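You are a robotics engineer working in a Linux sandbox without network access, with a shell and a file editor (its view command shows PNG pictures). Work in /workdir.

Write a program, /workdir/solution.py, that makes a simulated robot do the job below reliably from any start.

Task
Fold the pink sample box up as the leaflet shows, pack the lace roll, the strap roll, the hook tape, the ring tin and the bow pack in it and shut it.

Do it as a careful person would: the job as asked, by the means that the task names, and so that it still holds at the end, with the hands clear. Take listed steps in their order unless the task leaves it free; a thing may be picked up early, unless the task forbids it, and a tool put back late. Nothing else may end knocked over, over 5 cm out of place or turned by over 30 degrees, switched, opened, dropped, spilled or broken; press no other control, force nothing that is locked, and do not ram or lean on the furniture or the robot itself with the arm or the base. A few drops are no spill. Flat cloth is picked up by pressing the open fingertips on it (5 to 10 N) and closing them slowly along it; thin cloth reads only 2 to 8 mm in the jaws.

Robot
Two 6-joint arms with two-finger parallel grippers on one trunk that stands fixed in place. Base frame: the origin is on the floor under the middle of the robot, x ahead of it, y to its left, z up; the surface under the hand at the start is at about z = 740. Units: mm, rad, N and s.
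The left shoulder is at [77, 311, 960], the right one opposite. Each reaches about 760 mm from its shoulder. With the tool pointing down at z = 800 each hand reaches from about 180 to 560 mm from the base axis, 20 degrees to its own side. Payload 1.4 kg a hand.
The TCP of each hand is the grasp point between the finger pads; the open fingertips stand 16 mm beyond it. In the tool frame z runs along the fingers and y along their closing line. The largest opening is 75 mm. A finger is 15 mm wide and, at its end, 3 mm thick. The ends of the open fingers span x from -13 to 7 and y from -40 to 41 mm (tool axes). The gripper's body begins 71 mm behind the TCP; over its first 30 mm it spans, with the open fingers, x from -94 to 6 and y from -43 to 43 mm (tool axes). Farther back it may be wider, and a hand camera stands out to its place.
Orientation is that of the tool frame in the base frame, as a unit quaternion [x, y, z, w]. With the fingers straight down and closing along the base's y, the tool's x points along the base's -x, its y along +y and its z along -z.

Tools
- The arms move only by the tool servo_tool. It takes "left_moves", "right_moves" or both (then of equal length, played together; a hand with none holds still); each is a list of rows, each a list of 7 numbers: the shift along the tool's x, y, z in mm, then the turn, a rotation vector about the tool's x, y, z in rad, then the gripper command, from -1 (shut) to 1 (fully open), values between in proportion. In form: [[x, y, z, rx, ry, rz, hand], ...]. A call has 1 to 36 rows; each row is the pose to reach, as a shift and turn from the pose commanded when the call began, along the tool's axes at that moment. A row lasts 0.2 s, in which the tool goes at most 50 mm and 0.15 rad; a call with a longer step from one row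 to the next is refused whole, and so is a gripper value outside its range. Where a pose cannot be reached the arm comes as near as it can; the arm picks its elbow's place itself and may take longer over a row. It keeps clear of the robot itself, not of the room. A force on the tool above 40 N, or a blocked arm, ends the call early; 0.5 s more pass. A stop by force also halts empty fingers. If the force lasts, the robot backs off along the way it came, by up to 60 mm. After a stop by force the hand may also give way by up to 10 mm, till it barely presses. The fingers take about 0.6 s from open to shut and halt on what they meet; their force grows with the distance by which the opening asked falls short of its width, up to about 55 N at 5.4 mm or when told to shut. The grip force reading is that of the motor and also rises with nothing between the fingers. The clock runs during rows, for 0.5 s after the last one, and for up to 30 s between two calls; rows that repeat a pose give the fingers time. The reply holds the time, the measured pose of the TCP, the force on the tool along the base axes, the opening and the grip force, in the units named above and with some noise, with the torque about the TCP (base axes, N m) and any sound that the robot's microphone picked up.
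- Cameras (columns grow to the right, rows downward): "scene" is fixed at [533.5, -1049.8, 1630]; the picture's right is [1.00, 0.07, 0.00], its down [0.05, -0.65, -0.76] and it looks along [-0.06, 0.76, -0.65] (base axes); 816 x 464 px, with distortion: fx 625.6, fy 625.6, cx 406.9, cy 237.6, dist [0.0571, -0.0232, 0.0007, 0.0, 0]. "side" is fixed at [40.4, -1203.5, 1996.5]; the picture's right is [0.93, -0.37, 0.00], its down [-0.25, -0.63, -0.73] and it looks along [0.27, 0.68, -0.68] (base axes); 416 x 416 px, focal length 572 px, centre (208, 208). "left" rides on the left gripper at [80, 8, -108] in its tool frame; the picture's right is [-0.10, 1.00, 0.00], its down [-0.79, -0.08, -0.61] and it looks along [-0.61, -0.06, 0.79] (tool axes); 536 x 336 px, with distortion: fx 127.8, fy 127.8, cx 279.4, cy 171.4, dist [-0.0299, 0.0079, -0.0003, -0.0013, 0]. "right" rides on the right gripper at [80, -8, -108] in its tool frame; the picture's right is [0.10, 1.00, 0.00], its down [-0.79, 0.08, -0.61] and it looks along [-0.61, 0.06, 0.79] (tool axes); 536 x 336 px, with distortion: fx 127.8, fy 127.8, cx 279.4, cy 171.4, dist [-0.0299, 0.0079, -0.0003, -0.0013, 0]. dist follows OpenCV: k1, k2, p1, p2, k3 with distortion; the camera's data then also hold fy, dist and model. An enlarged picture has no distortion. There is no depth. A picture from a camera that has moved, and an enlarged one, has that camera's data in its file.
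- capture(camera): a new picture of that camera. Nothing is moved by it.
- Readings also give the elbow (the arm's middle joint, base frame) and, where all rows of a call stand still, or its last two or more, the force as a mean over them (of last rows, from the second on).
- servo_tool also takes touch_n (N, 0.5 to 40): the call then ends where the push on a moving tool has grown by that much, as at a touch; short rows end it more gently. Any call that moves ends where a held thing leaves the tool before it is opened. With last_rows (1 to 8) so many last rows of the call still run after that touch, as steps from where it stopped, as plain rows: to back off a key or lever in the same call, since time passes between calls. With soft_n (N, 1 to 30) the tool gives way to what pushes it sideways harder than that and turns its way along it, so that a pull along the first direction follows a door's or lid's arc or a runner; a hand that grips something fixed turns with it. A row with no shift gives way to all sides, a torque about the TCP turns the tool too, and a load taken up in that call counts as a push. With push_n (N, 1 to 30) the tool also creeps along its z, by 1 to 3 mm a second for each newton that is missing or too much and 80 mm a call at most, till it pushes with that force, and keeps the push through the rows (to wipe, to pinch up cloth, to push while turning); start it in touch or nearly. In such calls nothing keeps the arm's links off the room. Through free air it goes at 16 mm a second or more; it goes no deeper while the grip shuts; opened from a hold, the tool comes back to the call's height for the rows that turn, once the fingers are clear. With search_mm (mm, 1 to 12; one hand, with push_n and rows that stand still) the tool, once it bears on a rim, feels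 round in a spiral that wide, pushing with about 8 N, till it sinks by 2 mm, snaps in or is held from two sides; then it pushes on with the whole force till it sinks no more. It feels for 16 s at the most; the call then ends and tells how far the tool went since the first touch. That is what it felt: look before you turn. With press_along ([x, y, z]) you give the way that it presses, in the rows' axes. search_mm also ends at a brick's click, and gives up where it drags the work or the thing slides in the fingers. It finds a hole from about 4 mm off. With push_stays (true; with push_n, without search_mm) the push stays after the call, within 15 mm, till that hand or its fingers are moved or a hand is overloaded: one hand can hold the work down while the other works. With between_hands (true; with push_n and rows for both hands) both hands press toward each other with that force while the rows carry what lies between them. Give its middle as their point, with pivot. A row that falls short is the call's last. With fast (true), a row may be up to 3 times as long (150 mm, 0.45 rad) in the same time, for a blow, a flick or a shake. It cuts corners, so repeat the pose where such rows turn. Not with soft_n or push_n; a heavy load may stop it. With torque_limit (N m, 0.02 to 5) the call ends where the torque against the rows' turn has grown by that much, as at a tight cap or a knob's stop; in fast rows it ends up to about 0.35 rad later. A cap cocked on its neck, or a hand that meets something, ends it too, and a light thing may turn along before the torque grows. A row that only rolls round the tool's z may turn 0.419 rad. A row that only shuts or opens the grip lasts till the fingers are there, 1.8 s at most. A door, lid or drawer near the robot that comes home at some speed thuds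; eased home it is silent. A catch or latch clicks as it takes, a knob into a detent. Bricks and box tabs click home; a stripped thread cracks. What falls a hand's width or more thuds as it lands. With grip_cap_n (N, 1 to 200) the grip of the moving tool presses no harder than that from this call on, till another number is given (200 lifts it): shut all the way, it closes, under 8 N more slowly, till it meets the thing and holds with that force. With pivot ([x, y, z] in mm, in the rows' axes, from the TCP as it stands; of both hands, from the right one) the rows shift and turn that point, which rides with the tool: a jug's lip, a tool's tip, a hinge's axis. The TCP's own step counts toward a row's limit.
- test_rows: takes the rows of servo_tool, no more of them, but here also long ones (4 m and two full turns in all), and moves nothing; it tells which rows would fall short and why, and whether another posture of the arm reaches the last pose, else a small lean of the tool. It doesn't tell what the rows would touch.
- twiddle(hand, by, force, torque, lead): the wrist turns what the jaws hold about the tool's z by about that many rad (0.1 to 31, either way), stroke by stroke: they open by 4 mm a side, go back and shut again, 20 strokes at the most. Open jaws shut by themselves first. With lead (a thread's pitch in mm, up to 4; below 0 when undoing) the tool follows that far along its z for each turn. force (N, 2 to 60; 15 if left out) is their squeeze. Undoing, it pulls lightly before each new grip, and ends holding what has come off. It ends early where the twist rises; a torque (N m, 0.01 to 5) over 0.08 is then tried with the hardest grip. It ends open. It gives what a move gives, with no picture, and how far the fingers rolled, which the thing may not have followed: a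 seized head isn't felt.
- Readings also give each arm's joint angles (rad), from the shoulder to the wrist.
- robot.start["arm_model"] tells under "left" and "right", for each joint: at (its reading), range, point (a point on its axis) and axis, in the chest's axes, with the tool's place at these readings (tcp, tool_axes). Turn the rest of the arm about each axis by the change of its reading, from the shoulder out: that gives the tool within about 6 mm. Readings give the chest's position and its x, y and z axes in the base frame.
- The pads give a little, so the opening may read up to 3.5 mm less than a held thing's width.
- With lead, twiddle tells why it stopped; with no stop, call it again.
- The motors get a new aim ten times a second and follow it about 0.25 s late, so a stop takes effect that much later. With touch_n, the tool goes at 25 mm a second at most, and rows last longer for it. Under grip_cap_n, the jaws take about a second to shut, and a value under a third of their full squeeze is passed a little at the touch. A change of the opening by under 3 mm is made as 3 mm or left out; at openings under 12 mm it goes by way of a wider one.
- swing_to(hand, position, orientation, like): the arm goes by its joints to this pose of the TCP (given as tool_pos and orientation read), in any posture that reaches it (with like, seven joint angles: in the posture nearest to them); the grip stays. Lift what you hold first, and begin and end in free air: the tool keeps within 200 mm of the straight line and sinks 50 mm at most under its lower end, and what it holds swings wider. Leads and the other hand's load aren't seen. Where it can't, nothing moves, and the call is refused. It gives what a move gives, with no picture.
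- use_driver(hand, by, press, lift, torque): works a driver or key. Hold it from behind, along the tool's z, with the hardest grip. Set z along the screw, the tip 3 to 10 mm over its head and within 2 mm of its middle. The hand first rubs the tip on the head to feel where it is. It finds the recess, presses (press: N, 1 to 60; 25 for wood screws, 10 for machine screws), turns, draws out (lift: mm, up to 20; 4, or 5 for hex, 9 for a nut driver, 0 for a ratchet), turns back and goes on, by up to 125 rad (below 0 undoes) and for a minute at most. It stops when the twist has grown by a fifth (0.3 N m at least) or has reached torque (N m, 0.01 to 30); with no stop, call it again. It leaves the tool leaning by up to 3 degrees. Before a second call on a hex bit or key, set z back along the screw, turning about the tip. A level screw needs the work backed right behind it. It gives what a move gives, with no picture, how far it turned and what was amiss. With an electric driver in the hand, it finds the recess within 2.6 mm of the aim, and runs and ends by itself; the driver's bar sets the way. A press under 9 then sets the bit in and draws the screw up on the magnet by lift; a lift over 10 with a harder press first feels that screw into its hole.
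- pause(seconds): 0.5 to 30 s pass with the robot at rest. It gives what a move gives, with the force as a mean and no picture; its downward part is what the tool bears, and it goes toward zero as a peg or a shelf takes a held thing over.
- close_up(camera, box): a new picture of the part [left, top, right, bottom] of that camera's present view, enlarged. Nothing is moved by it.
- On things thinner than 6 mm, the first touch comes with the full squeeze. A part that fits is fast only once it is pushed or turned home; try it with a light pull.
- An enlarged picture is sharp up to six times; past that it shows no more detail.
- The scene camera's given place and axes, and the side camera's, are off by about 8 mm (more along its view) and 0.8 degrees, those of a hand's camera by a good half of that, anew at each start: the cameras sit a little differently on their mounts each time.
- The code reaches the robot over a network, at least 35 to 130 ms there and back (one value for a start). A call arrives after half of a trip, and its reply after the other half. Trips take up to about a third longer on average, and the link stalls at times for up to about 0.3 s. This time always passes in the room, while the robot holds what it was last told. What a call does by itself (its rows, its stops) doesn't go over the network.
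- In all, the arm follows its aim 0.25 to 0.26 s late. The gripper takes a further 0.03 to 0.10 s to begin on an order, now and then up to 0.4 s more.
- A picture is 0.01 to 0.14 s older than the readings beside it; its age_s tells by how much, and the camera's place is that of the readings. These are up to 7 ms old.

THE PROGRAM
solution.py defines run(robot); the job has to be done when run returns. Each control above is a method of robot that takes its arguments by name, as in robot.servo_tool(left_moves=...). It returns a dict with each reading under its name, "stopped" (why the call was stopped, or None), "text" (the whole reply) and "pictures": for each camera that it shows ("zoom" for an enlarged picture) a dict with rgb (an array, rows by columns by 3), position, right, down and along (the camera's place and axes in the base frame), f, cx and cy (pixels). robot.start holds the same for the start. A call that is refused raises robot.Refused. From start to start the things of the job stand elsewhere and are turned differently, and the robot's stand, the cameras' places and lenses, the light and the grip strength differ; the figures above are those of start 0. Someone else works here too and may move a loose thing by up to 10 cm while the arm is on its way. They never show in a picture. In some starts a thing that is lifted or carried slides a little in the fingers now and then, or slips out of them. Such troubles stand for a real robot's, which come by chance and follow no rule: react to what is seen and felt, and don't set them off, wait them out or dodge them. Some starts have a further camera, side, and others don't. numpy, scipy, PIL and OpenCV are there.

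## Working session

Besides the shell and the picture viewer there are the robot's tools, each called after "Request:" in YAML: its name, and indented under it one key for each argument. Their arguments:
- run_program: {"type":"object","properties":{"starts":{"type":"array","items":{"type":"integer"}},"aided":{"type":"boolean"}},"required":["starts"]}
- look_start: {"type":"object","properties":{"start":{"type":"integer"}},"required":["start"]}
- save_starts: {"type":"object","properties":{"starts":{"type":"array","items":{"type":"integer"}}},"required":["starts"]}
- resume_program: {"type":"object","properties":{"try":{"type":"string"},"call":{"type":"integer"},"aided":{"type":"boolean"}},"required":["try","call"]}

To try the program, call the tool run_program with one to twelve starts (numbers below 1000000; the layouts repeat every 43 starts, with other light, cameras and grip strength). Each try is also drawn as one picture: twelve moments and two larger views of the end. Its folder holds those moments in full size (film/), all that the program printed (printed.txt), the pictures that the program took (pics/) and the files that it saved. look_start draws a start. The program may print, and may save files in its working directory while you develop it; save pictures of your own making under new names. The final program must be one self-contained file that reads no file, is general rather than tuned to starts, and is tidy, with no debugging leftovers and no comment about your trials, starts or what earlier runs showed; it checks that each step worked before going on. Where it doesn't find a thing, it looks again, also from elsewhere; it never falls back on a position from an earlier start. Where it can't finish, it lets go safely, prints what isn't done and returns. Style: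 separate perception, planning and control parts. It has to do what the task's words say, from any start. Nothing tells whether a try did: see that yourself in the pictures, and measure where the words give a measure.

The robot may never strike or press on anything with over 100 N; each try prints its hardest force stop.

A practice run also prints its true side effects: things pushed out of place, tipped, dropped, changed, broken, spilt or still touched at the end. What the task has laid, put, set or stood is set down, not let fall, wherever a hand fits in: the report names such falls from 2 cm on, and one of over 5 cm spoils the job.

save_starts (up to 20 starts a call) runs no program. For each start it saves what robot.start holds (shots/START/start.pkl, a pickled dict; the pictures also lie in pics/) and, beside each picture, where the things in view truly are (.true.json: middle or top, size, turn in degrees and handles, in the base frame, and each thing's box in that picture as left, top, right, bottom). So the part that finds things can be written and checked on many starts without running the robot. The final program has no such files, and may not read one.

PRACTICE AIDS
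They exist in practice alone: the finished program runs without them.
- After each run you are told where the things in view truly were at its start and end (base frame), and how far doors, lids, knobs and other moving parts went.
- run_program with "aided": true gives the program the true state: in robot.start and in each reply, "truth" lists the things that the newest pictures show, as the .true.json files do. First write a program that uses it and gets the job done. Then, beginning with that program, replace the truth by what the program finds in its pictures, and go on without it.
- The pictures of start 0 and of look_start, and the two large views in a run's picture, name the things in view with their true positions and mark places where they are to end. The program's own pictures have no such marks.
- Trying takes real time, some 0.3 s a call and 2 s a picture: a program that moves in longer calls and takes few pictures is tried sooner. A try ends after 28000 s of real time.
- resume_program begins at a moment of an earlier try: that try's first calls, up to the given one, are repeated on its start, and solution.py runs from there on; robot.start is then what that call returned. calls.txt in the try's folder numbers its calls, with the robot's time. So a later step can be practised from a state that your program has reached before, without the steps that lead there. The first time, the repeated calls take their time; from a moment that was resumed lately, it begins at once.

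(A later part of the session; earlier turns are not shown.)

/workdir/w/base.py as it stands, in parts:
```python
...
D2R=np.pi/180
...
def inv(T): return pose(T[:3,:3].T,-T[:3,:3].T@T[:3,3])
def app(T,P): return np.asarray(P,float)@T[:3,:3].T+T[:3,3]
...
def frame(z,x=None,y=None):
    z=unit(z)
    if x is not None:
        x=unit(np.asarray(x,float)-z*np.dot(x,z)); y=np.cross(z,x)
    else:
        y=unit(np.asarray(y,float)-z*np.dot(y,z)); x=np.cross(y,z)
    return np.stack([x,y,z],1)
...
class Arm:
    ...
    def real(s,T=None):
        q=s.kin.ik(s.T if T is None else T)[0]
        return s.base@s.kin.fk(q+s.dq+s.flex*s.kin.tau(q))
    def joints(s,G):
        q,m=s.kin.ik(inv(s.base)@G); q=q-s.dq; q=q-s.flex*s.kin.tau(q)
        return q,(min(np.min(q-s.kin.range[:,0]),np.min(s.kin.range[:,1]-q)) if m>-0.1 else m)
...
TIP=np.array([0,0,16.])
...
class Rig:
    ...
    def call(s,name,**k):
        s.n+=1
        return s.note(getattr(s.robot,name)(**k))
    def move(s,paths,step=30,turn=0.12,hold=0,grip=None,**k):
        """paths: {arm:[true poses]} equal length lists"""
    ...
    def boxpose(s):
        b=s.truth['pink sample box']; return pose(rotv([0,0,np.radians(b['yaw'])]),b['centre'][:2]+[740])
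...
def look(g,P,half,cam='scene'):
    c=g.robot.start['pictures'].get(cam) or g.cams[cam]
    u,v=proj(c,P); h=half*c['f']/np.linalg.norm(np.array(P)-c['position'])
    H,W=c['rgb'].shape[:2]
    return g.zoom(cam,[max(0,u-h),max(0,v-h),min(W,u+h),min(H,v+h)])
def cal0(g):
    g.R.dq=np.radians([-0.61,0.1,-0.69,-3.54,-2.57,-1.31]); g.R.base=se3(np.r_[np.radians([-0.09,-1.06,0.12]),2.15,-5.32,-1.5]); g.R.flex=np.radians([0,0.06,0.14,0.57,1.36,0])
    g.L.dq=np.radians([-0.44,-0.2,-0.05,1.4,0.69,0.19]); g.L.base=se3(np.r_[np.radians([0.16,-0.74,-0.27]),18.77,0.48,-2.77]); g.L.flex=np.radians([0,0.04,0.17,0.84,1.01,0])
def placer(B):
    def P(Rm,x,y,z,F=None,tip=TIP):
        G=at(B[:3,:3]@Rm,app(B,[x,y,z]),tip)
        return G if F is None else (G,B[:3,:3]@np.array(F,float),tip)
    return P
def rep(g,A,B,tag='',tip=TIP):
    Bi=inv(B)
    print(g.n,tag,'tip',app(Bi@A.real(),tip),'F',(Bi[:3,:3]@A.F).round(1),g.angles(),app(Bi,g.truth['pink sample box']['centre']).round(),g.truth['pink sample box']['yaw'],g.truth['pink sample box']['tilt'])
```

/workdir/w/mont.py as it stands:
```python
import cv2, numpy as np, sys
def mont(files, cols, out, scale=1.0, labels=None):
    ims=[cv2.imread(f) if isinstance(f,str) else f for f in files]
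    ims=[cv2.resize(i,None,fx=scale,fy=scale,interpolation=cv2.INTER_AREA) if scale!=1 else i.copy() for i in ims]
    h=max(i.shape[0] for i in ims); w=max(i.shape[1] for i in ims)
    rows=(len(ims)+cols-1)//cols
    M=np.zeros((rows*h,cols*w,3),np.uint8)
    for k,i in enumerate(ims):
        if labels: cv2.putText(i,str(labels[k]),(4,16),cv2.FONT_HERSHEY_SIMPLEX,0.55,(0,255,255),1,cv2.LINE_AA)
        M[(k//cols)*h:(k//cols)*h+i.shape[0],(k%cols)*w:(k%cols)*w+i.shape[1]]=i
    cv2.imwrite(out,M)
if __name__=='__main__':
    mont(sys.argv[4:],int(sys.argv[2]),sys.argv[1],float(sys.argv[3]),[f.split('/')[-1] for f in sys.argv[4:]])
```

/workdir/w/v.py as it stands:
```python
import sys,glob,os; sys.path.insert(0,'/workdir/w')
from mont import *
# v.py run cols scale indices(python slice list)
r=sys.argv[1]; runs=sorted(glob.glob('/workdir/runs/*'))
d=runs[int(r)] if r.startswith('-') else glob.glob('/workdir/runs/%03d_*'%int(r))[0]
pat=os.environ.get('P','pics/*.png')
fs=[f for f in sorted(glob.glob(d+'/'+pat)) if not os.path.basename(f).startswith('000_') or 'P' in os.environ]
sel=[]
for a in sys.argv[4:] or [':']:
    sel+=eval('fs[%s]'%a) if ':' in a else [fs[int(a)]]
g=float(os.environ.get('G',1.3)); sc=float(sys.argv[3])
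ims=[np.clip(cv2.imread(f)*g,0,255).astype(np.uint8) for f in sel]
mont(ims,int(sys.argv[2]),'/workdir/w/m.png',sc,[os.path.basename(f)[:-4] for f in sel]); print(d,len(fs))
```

View /workdir/w/m.png

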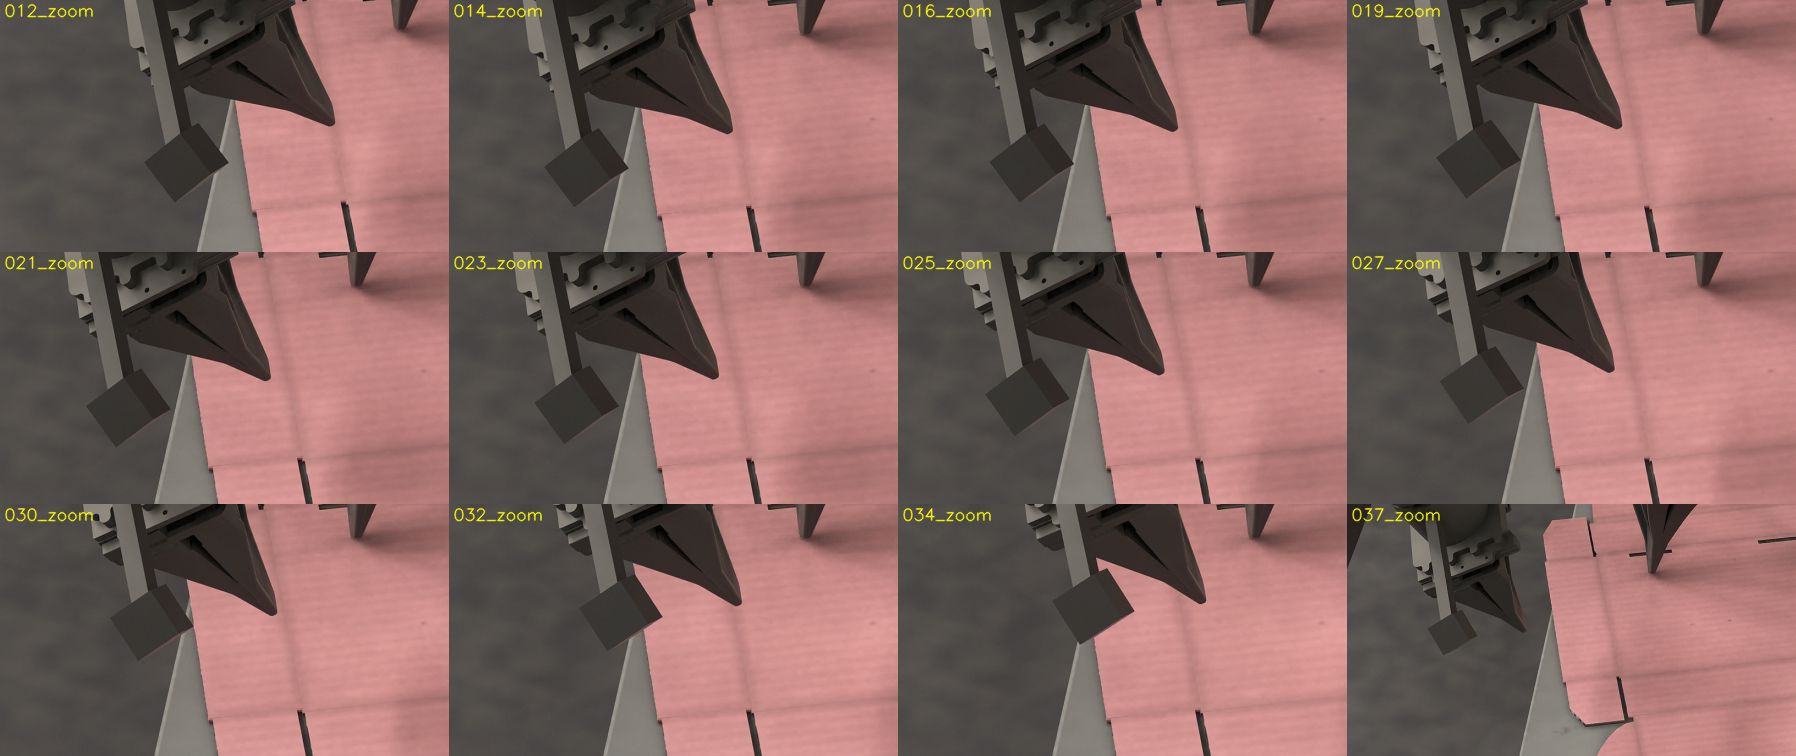

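```bash
cd /workdir; cat > w/e3.py <<'E'
def run(robot):
    g=Rig(robot); cal0(g); B=g.boxpose(); L,R=g.L,g.R; P=placer(B)
    tip=lambda A: app(inv(B)@A.real(),TIP)
    RL=frame([0.2,0.7,-1],x=[0.0,-1,0])
    if L.joints(P(RL,40,-30,5))[1]<0: RL=frame([0.2,0.7,-1],x=[1,-1,0])
    g.move({L:[P(RL,60,-40,60),P(RL,60,-40,12)]},grip=-1,hold=1)
    g.move({L:[P(RL,60,-40,2)]},step=5,hold=1)
    g.move({L:[P(RL,*tip(L),[0,0,-14])]},step=5,hold=1); rep(g,L,B)
    RR=frame([-0.1,0,-1],y=[1,0,0])
    print(R.joints(P(RR,160,50,0)))
    g.move({R:[P(RR,152,65,60),P(RR,152,65,12)]},grip=-1,hold=2); rep(g,R,B)
    g.move({R:[P(RR,152,65,-3)]},step=3,hold=1); rep(g,R,B)
    for fx in (1,2,3,4,5,6):
        g.move({R:[P(RR,*tip(R),[-fx,0,-2])]},step=3,hold=1); rep(g,R,B)
    look(g,app(B,[140,50,20]),60)
    x0,y0,z0=tip(R)
    for dz in (0,3,6,9,12,16,20,25,30):
        g.move({R:[P(RR,tip(R)[0],y0,z0+dz,[-5,0,0])]},step=3,hold=1); look(g,app(B,[120,50,20]),60); rep(g,R,B,dz)
    g.move({R:[P(RR,170,60,50)]},step=10,hold=1); look(g,app(B,[120,50,20]),100); rep(g,R,B)
E
cat w/base.py w/e3.py > solution.py
```

```text
(no output)
```

Request:
run_program:
  starts: [0]
  aided: true

```text
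start 0: the program ran to its end; ended at 42 s after 32 calls; force stops 0; side effects: trim box is still touched; picture: runs/011_start0/film.png
truly, at the start (base frame, mm): pink sample box middle [466.0, 69.0, 741.0], turned -167.0 degrees; lace roll middle [466.0, 343.0, 752.0], turned 137.0 degrees; pink sample box inside top [467.0, 67.0, 743.0], turned -167.0 degrees; strap roll middle [613.0, 293.0, 749.0], turned 169.0 degrees; hook tape middle [696.0, -281.0, 754.0], turned 41.0 degrees; ring tin middle [546.0, -323.0, 750.0], turned -33.0 degrees; bow pack middle [530.0, -407.0, 751.0], turned -65.0 degrees; pink sample box right lid wing middle [400.0, -158.0, 741.0], turned to 0.0 degrees (shut 90.0, open 0.0); pink sample box right back ear middle [368.0, -60.0, 741.0], turned to 0.0 degrees (shut 90.0, open 0.0); pink sample box lid middle [511.0, -130.0, 741.0], turned to 0.0 degrees (shut 90.0, open 0.0); pink sample box lid flap middle [532.0, -222.0, 741.0], turned to 0.0 degrees (shut 90.0, open 0.0); pink sample box back wall middle [489.0, -33.0, 741.0], turned to -0.0 degrees (shut 90.0, open 0.0); pink sample box right side middle [345.0, 41.0, 741.0], turned to 0.0 degrees (shut 90.0, open 0.0); pink sample box inner wall middle [432.0, 220.0, 741.0], turned to 0.0 degrees (shut 90.0, open 0.0); pink sample box left lid wing middle [623.0, -107.0, 741.0], turned to 0.0 degrees (shut 90.0, open 0.0); pink sample box wall top middle [438.0, 196.0, 741.0], turned to -0.0 degrees (shut 90.0, open 0.0)
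truly, at the end (base frame, mm): pink sample box middle [476.0, 87.0, 741.0], turned -159.0 degrees; lace roll middle [466.0, 343.0, 752.0], turned 137.0 degrees; pink sample box inside top [477.0, 85.0, 743.0], turned -159.0 degrees; strap roll middle [613.0, 293.0, 749.0], turned 169.0 degrees; hook tape middle [696.0, -281.0, 754.0], turned 41.0 degrees; ring tin middle [546.0, -323.0, 750.0], turned -33.0 degrees; bow pack middle [530.0, -407.0, 751.0], turned -65.0 degrees; pink sample box front wall middle [439.0, 184.0, 742.0], turned to 0.0 degrees (shut 90.0, open 0.0); pink sample box right side middle [360.0, 42.0, 742.0], turned to 0.0 degrees (shut 90.0, open 0.0); pink sample box right front ear middle [323.0, 142.0, 742.0], turned to 0.0 degrees (shut 90.0, open 0.0); pink sample box wall top middle [430.0, 208.0, 742.0], turned to -0.0 degrees (shut 90.0, open 0.0); pink sample box right back ear middle [398.0, -54.0, 742.0], turned to 0.0 degrees (shut 90.0, open 0.0); pink sample box inner wall middle [421.0, 232.0, 742.0], turned to -0.0 degrees (shut 90.0, open 0.0); pink sample box back wall middle [514.0, -11.0, 741.0], turned to -0.0 degrees (shut 90.0, open 0.0); pink sample box right lid wing middle [443.0, -147.0, 742.0], turned to 0.0 degrees (shut 90.0, open 0.0); pink sample box left side middle [592.0, 131.0, 742.0], turned to 0.0 degrees (shut 90.0, open 0.0)
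truly, parts that move: pink sample box right lid wing turns from 90 (shut) to 0 (open) degrees: 0 at the start, 0 to 0 on the way, 0 at the end; pink sample box right back ear turns from 90 (shut) to 0 (open) degrees: 0 at the start, 0 to 0 on the way, 0 at the end; pink sample box lid turns from 90 (shut) to 0 (open) degrees: 0 at the start, 0 to 0 on the way, -0 at the end; pink sample box lid flap turns from 90 (shut) to 0 (open) degrees: 0 at the start, 0 to 0 on the way, 0 at the end; pink sample box back wall turns from 90 (shut) to 0 (open) degrees: -0 at the start, -0 to -0 on the way, -0 at the end; pink sample box right side turns from 90 (shut) to 0 (open) degrees: 0 at the start, 0 to 0 on the way, 0 at the end; pink sample box inner wall turns from 90 (shut) to 0 (open) degrees: 0 at the start, 0 to 0 on the way, -0 at the end; pink sample box left lid wing turns from 90 (shut) to 0 (open) degrees: 0 at the start, 0 to 0 on the way, 0 at the end
3  tip [ 60.96 -43.29   4.14] F [ 0.2  1.2 12.6] {} [ 0. -0.  1.] -167.0 0
(array([ 0.93,  0.77,  1.69,  0.66,  1.66, -0.85]), np.float64(0.8752682340693385))
4  tip [151.37  64.51  14.49] F [-0.1  0.2  1.4] {} [ 0. -0.  1.] -167.0 0
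5  tip [151.21  63.78   1.19] F [0.2 0.4 2.1] {} [ 0. -0.  1.] -167.0 0
6  tip [151.09  63.41   1.25] F [0.3 1.2 1.4] {} [ 0. -0.  1.] -167.0 0
7  tip [147.01  61.79   1.69] F [-2.3 -2.2  0.6] {} [ 0. -0.  1.] -167.0 0
8  tip [146.    62.3    1.18] F [3.2 0.7 2.2] {} [ 0. -0.  1.] -167.0 0
9  tip [145.39  62.3    1.33] F [4.8 0.8 1.8] {} [-1.  0.  1.] -167.0 0
10  tip [140.55  63.88   1.31] F [ 3.3 -0.   0.9] {} [-4. -3.  1.] -165.0 0
11  tip [128.45  67.28   2.24] F [4.7 2.3 0.9] {} [-10. -11.   1.] -160.0 0
14 0 tip [90.33 56.71 17.08] F [1.5 0.8 0.4] {} [-11. -13.   1.] -159.0 0
16 3 tip [75.57 61.74 23.27] F [11.1  3.6  4.4] {} [-11. -13.   1.] -159.0 0
18 6 tip [72.34 61.29 24.18] F [12.9  3.4  5.2] {} [-14. -15.   1.] -159.0 0
20 9 tip [71.92 61.65 24.86] F [12.9  3.2  3.3] {} [-15. -15.   1.] -159.0 0
22 12 tip [71.82 61.68 24.86] F [11.3  1.5  2.7] {} [-15. -15.   1.] -159.0 0
24 16 tip [72.05 61.91 25.24] F [10.2  0.9  1.6] {} [-15. -15.   1.] -159.0 0
26 20 tip [72.03 61.81 25.64] F [11.1  1.5  0.8] {} [-15. -15.   1.] -159.0 0
28 25 tip [72.06 61.9  25.74] F [ 9.   1.4 -1.4] {} [-15. -15.   1.] -159.0 0
30 30 tip [72.21 61.97 26.01] F [ 8.1  0.2 -2. ] {} [-15. -15.   1.] -159.0 0
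32  tip [169.49  62.01  48.6 ] F [-2.2 -0.1 -0.9] {} [-14. -15.   1.] -159.0 0
```

```bash
cd /workdir; python3 w/v.py -1 4 0.55
```

```text
/workdir/runs/011_start0 11
```

View /workdir/w/m.png

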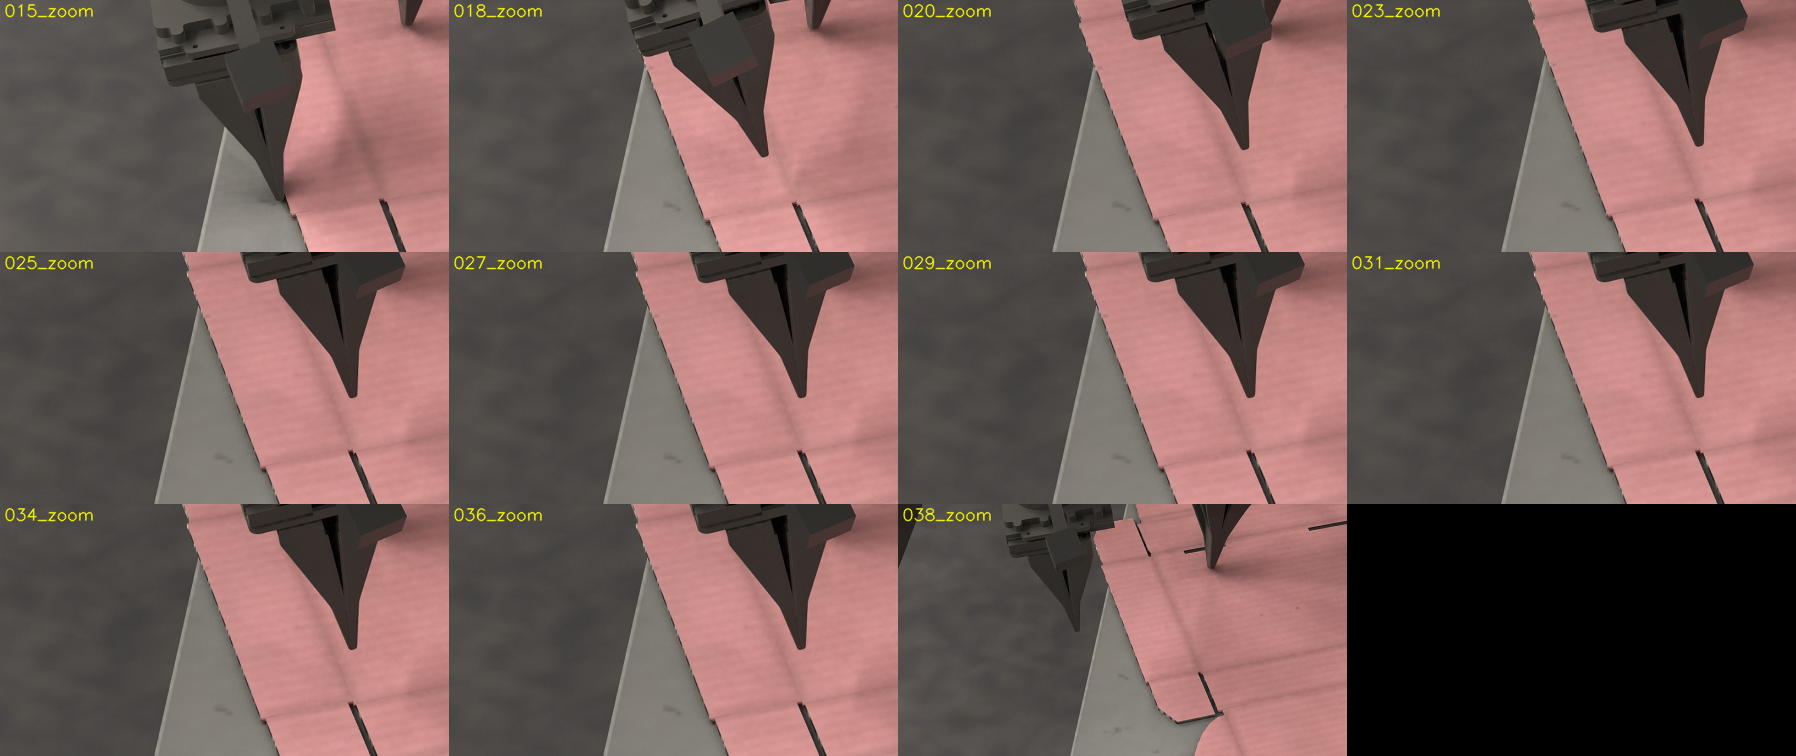

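```bash
cd /workdir; cat > w/e5.py <<'E'
def run(robot):
    g=Rig(robot); cal0(g); B=g.boxpose(); L,R=g.L,g.R; P=placer(B)
    tip=lambda A: app(inv(B)@A.real(),TIP)
    RL=frame([0.0,0.6,-1],x=[0.0,-1,0])
    print(L.joints(P(RL,40,-30,5)))
    g.move({L:[P(RL,20,-30,60),P(RL,20,-30,12)]},grip=1,hold=1)
    g.move({L:[P(RL,20,-30,2)]},step=5,hold=1)
    t=tip(L)
    g.move({L:[P(RL,*t,[0,0,-8])]},step=5,hold=1); rep(g,L,B)
    g.move({L:[P(RL,*(t+[45,0,0]),[3,0,-8])]},step=5,hold=1); look(g,app(B,[140,0,20]),150); rep(g,L,B)
    g.move({L:[P(RL,*tip(L),[0,0,-15])]},step=5,hold=1);  look(g,app(B,[140,0,20]),150);rep(g,L,B)
    B=g.boxpose(); P=placer(B)
    RR=frame([-1,-0.5,-1],y=[1,0,0])
    print(R.joints(P(RR,160,30,0)))
    g.move({R:[P(RR,170,30,60),P(RR,165,30,-12),P(RR,135,30,-12)]},grip=-1,hold=2); rep(g,R,B)
    def arc(a,r=30,d=5): 
        c,s=np.cos(a*D2R),np.sin(a*D2R); return P(RR,101.5+r*c+d*s,30,2+r*s-d*c)
    pa=0
    for a in (10,20,10,0,30,45,30,15,60,75,90,75,60,45,105,120,105,90,75,60):
        g.move({R:[arc(b) for b in np.linspace(pa,a,4)[1:]]},step=4,hold=1); look(g,app(B,[110,20,20]),70); rep(g,R,B,a); pa=a
    g.call('pause',seconds=20); look(g,app(B,[110,20,20]),70); rep(g,R,B,a)
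E
cat w/base.py w/e5.py > solution.py
```

```text
(no output)
```

Request:
run_program:
  starts: [0]
  aided: true

```text
start 0: the program ran to its end; ended at 70 s after 50 calls; force stops 0; side effects: trim box is still touched; picture: runs/012_start0/film.png
truly, at the start (base frame, mm): pink sample box middle [466.0, 69.0, 741.0], turned -167.0 degrees; lace roll middle [466.0, 343.0, 752.0], turned 137.0 degrees; pink sample box inside top [467.0, 67.0, 743.0], turned -167.0 degrees; strap roll middle [613.0, 293.0, 749.0], turned 169.0 degrees; hook tape middle [696.0, -281.0, 754.0], turned 41.0 degrees; ring tin middle [546.0, -323.0, 750.0], turned -33.0 degrees; bow pack middle [530.0, -407.0, 751.0], turned -65.0 degrees; pink sample box right lid wing middle [400.0, -158.0, 741.0], turned to 0.0 degrees (shut 90.0, open 0.0); pink sample box right back ear middle [368.0, -60.0, 741.0], turned to 0.0 degrees (shut 90.0, open 0.0); pink sample box lid middle [511.0, -130.0, 741.0], turned to 0.0 degrees (shut 90.0, open 0.0); pink sample box lid flap middle [532.0, -222.0, 741.0], turned to 0.0 degrees (shut 90.0, open 0.0); pink sample box back wall middle [489.0, -33.0, 741.0], turned to -0.0 degrees (shut 90.0, open 0.0); pink sample box right side middle [345.0, 41.0, 741.0], turned to 0.0 degrees (shut 90.0, open 0.0); pink sample box inner wall middle [432.0, 220.0, 741.0], turned to 0.0 degrees (shut 90.0, open 0.0); pink sample box left lid wing middle [623.0, -107.0, 741.0], turned to 0.0 degrees (shut 90.0, open 0.0); pink sample box wall top middle [438.0, 196.0, 741.0], turned to -0.0 degrees (shut 90.0, open 0.0)
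truly, at the end (base frame, mm): pink sample box middle [429.0, 66.0, 741.0], turned -165.0 degrees; lace roll middle [466.0, 343.0, 752.0], turned 137.0 degrees; pink sample box inside top [429.0, 64.0, 743.0], turned -165.0 degrees; strap roll middle [613.0, 293.0, 749.0], turned 169.0 degrees; hook tape middle [696.0, -281.0, 754.0], turned 41.0 degrees; ring tin middle [546.0, -323.0, 750.0], turned -33.0 degrees; bow pack middle [530.0, -407.0, 751.0], turned -65.0 degrees; pink sample box front wall middle [402.0, 166.0, 742.0], turned to 0.0 degrees (shut 90.0, open 0.0); pink sample box right side middle [309.0, 33.0, 742.0], turned to 0.0 degrees (shut 90.0, open 0.0); pink sample box wall top middle [395.0, 191.0, 742.0], turned to -0.0 degrees (shut 90.0, open 0.0); pink sample box right back ear middle [336.0, -67.0, 742.0], turned to 0.0 degrees (shut 90.0, open 0.0); pink sample box inner wall middle [388.0, 216.0, 742.0], turned to -0.0 degrees (shut 90.0, open 0.0); pink sample box right front ear middle [281.0, 136.0, 742.0], turned to 0.0 degrees (shut 90.0, open 0.0); pink sample box back wall middle [456.0, -35.0, 741.0], turned to 0.0 degrees (shut 90.0, open 0.0); pink sample box left side middle [549.0, 98.0, 742.0], turned to 0.0 degrees (shut 90.0, open 0.0); pink sample box left front ear middle [521.0, 201.0, 742.0], turned to 0.0 degrees (shut 90.0, open 0.0)
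truly, parts that move: pink sample box right lid wing turns from 90 (shut) to 0 (open) degrees: 0 at the start, 0 to 0 on the way, 0 at the end; pink sample box right back ear turns from 90 (shut) to 0 (open) degrees: 0 at the start, 0 to 0 on the way, 0 at the end; pink sample box lid turns from 90 (shut) to 0 (open) degrees: 0 at the start, 0 to 0 on the way, 0 at the end; pink sample box lid flap turns from 90 (shut) to 0 (open) degrees: 0 at the start, 0 to 0 on the way, 0 at the end; pink sample box back wall turns from 90 (shut) to 0 (open) degrees: -0 at the start, -0 to -0 on the way, 0 at the end; pink sample box right side turns from 90 (shut) to 0 (open) degrees: 0 at the start, 0 to 0 on the way, 0 at the end; pink sample box inner wall turns from 90 (shut) to 0 (open) degrees: 0 at the start, 0 to 0 on the way, -0 at the end; pink sample box left lid wing turns from 90 (shut) to 0 (open) degrees: 0 at the start, 0 to 0 on the way, 0 at the end
(array([ 0.43,  0.62,  1.99,  0.15,  1.13, -0.84]), np.float64(1.0669876120608481))
3  tip [ 19.43 -31.82   4.68] F [-0.6  1.1  9. ] {} [ 0. -0.  1.] -167.0 0
5  tip [ 67.27 -36.01   4.81] F [-3.8 -0.3  8.4] {} [37. -4.  1.] -165.0 0
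7  tip [ 66.99 -39.36   2.56] F [-3.1  1.3 16. ] {} [37. -4.  1.] -165.0 0
(array([ 1.11,  0.59,  2.57, -0.77,  1.89, -0.63]), np.float64(0.4805550939965797))
NOTE 8 ["right hand out of reach, approached as far as the arm can: row 18 (row 18: the arm would meet the robot's body; short by 23.0 mm and 0.0 rad)"]
8  tip [165.19  27.87  14.2 ] F [1.4 1.4 4.5] {} [ 0. -0.  1.] -165.0 0
10 10 tip [164.32  30.08  24.42] F [-0.2  0.5 -0.7] {} [-0. -1.  1.] -165.0 0
12 20 tip [164.84  30.32  29.16] F [ 0.1 -0.1 -1.2] {} [-0. -1.  1.] -165.0 0
14 10 tip [164.98  30.35  25.62] F [0.2 0.7 1.5] {} [-0. -1.  1.] -165.0 0
16 0 tip [164.33  30.02  20.4 ] F [ 0.6 -0.3  2.2] {} [-0. -1.  1.] -165.0 0
18 30 tip [164.13  30.92  32.92] F [-0.3  0.1 -1. ] {} [-0. -1.  1.] -165.0 0
20 45 tip [159.69  29.95  40.9 ] F [ 0.5  0.4 -1.2] {} [-0. -1.  1.] -165.0 0
22 30 tip [162.08  30.89  35.97] F [-0.1 -0.3  1.3] {} [-0. -1.  1.] -165.0 0
24 15 tip [164.2   30.88  27.53] F [1.6 1.2 2.6] {} [-0. -1.  1.] -165.0 0
26 60 tip [154.62  31.27  46.04] F [ 0.5 -0.6 -2.1] {} [-0. -1.  1.] -165.0 0
28 75 tip [147.95  31.11  50.33] F [ 0.5 -1.  -2.3] {} [-0. -1.  1.] -165.0 0
30 90 tip [140.14  31.4   53.17] F [-0.2 -0.5 -0.8] {} [-0. -1.  1.] -165.0 0
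32 75 tip [146.63  30.61  50.84] F [-0.4 -0.7  0.3] {} [-0. -1.  1.] -165.0 0
34 60 tip [153.03  29.17  48.97] F [-0.3  0.2  0.9] {} [-0. -1.  1.] -165.0 0
36 45 tip [158.16  29.47  43.31] F [ 0.5 -0.3  1.1] {} [-0. -1.  1.] -165.0 0
38 105 tip [131.89  29.43  55.97] F [ 1.6  0.7 -0.8] {} [-0. -1.  1.] -165.0 0
40 120 tip [124.56  30.44  53.09] F [1.3 0.1 0.8] {} [-0. -1.  1.] -165.0 0
42 105 tip [131.09  29.11  53.6 ] F [-0.8  0.  -1.8] {} [-0. -1.  1.] -165.0 0
44 90 tip [138.41  29.5   53.29] F [-1.3 -0.3 -0.5] {} [-0. -1.  1.] -165.0 0
46 75 tip [146.82  29.73  50.7 ] F [-1.4 -0.1 -0.3] {} [-0. -1.  1.] -165.0 0
48 60 tip [153.46  29.17  48.68] F [-0.3 -0.8  0.8] {} [-0. -1.  1.] -165.0 0
50 60 tip [153.79  29.28  48.38] F [-0.4  0.2  0.7] {} [-0. -1.  1.] -165.0 0
```

```bash
cd /workdir; python3 w/v.py -1 4 0.5 1 2 3 7 10 12 15 17 21
```

```text
/workdir/runs/012_start0 23
```

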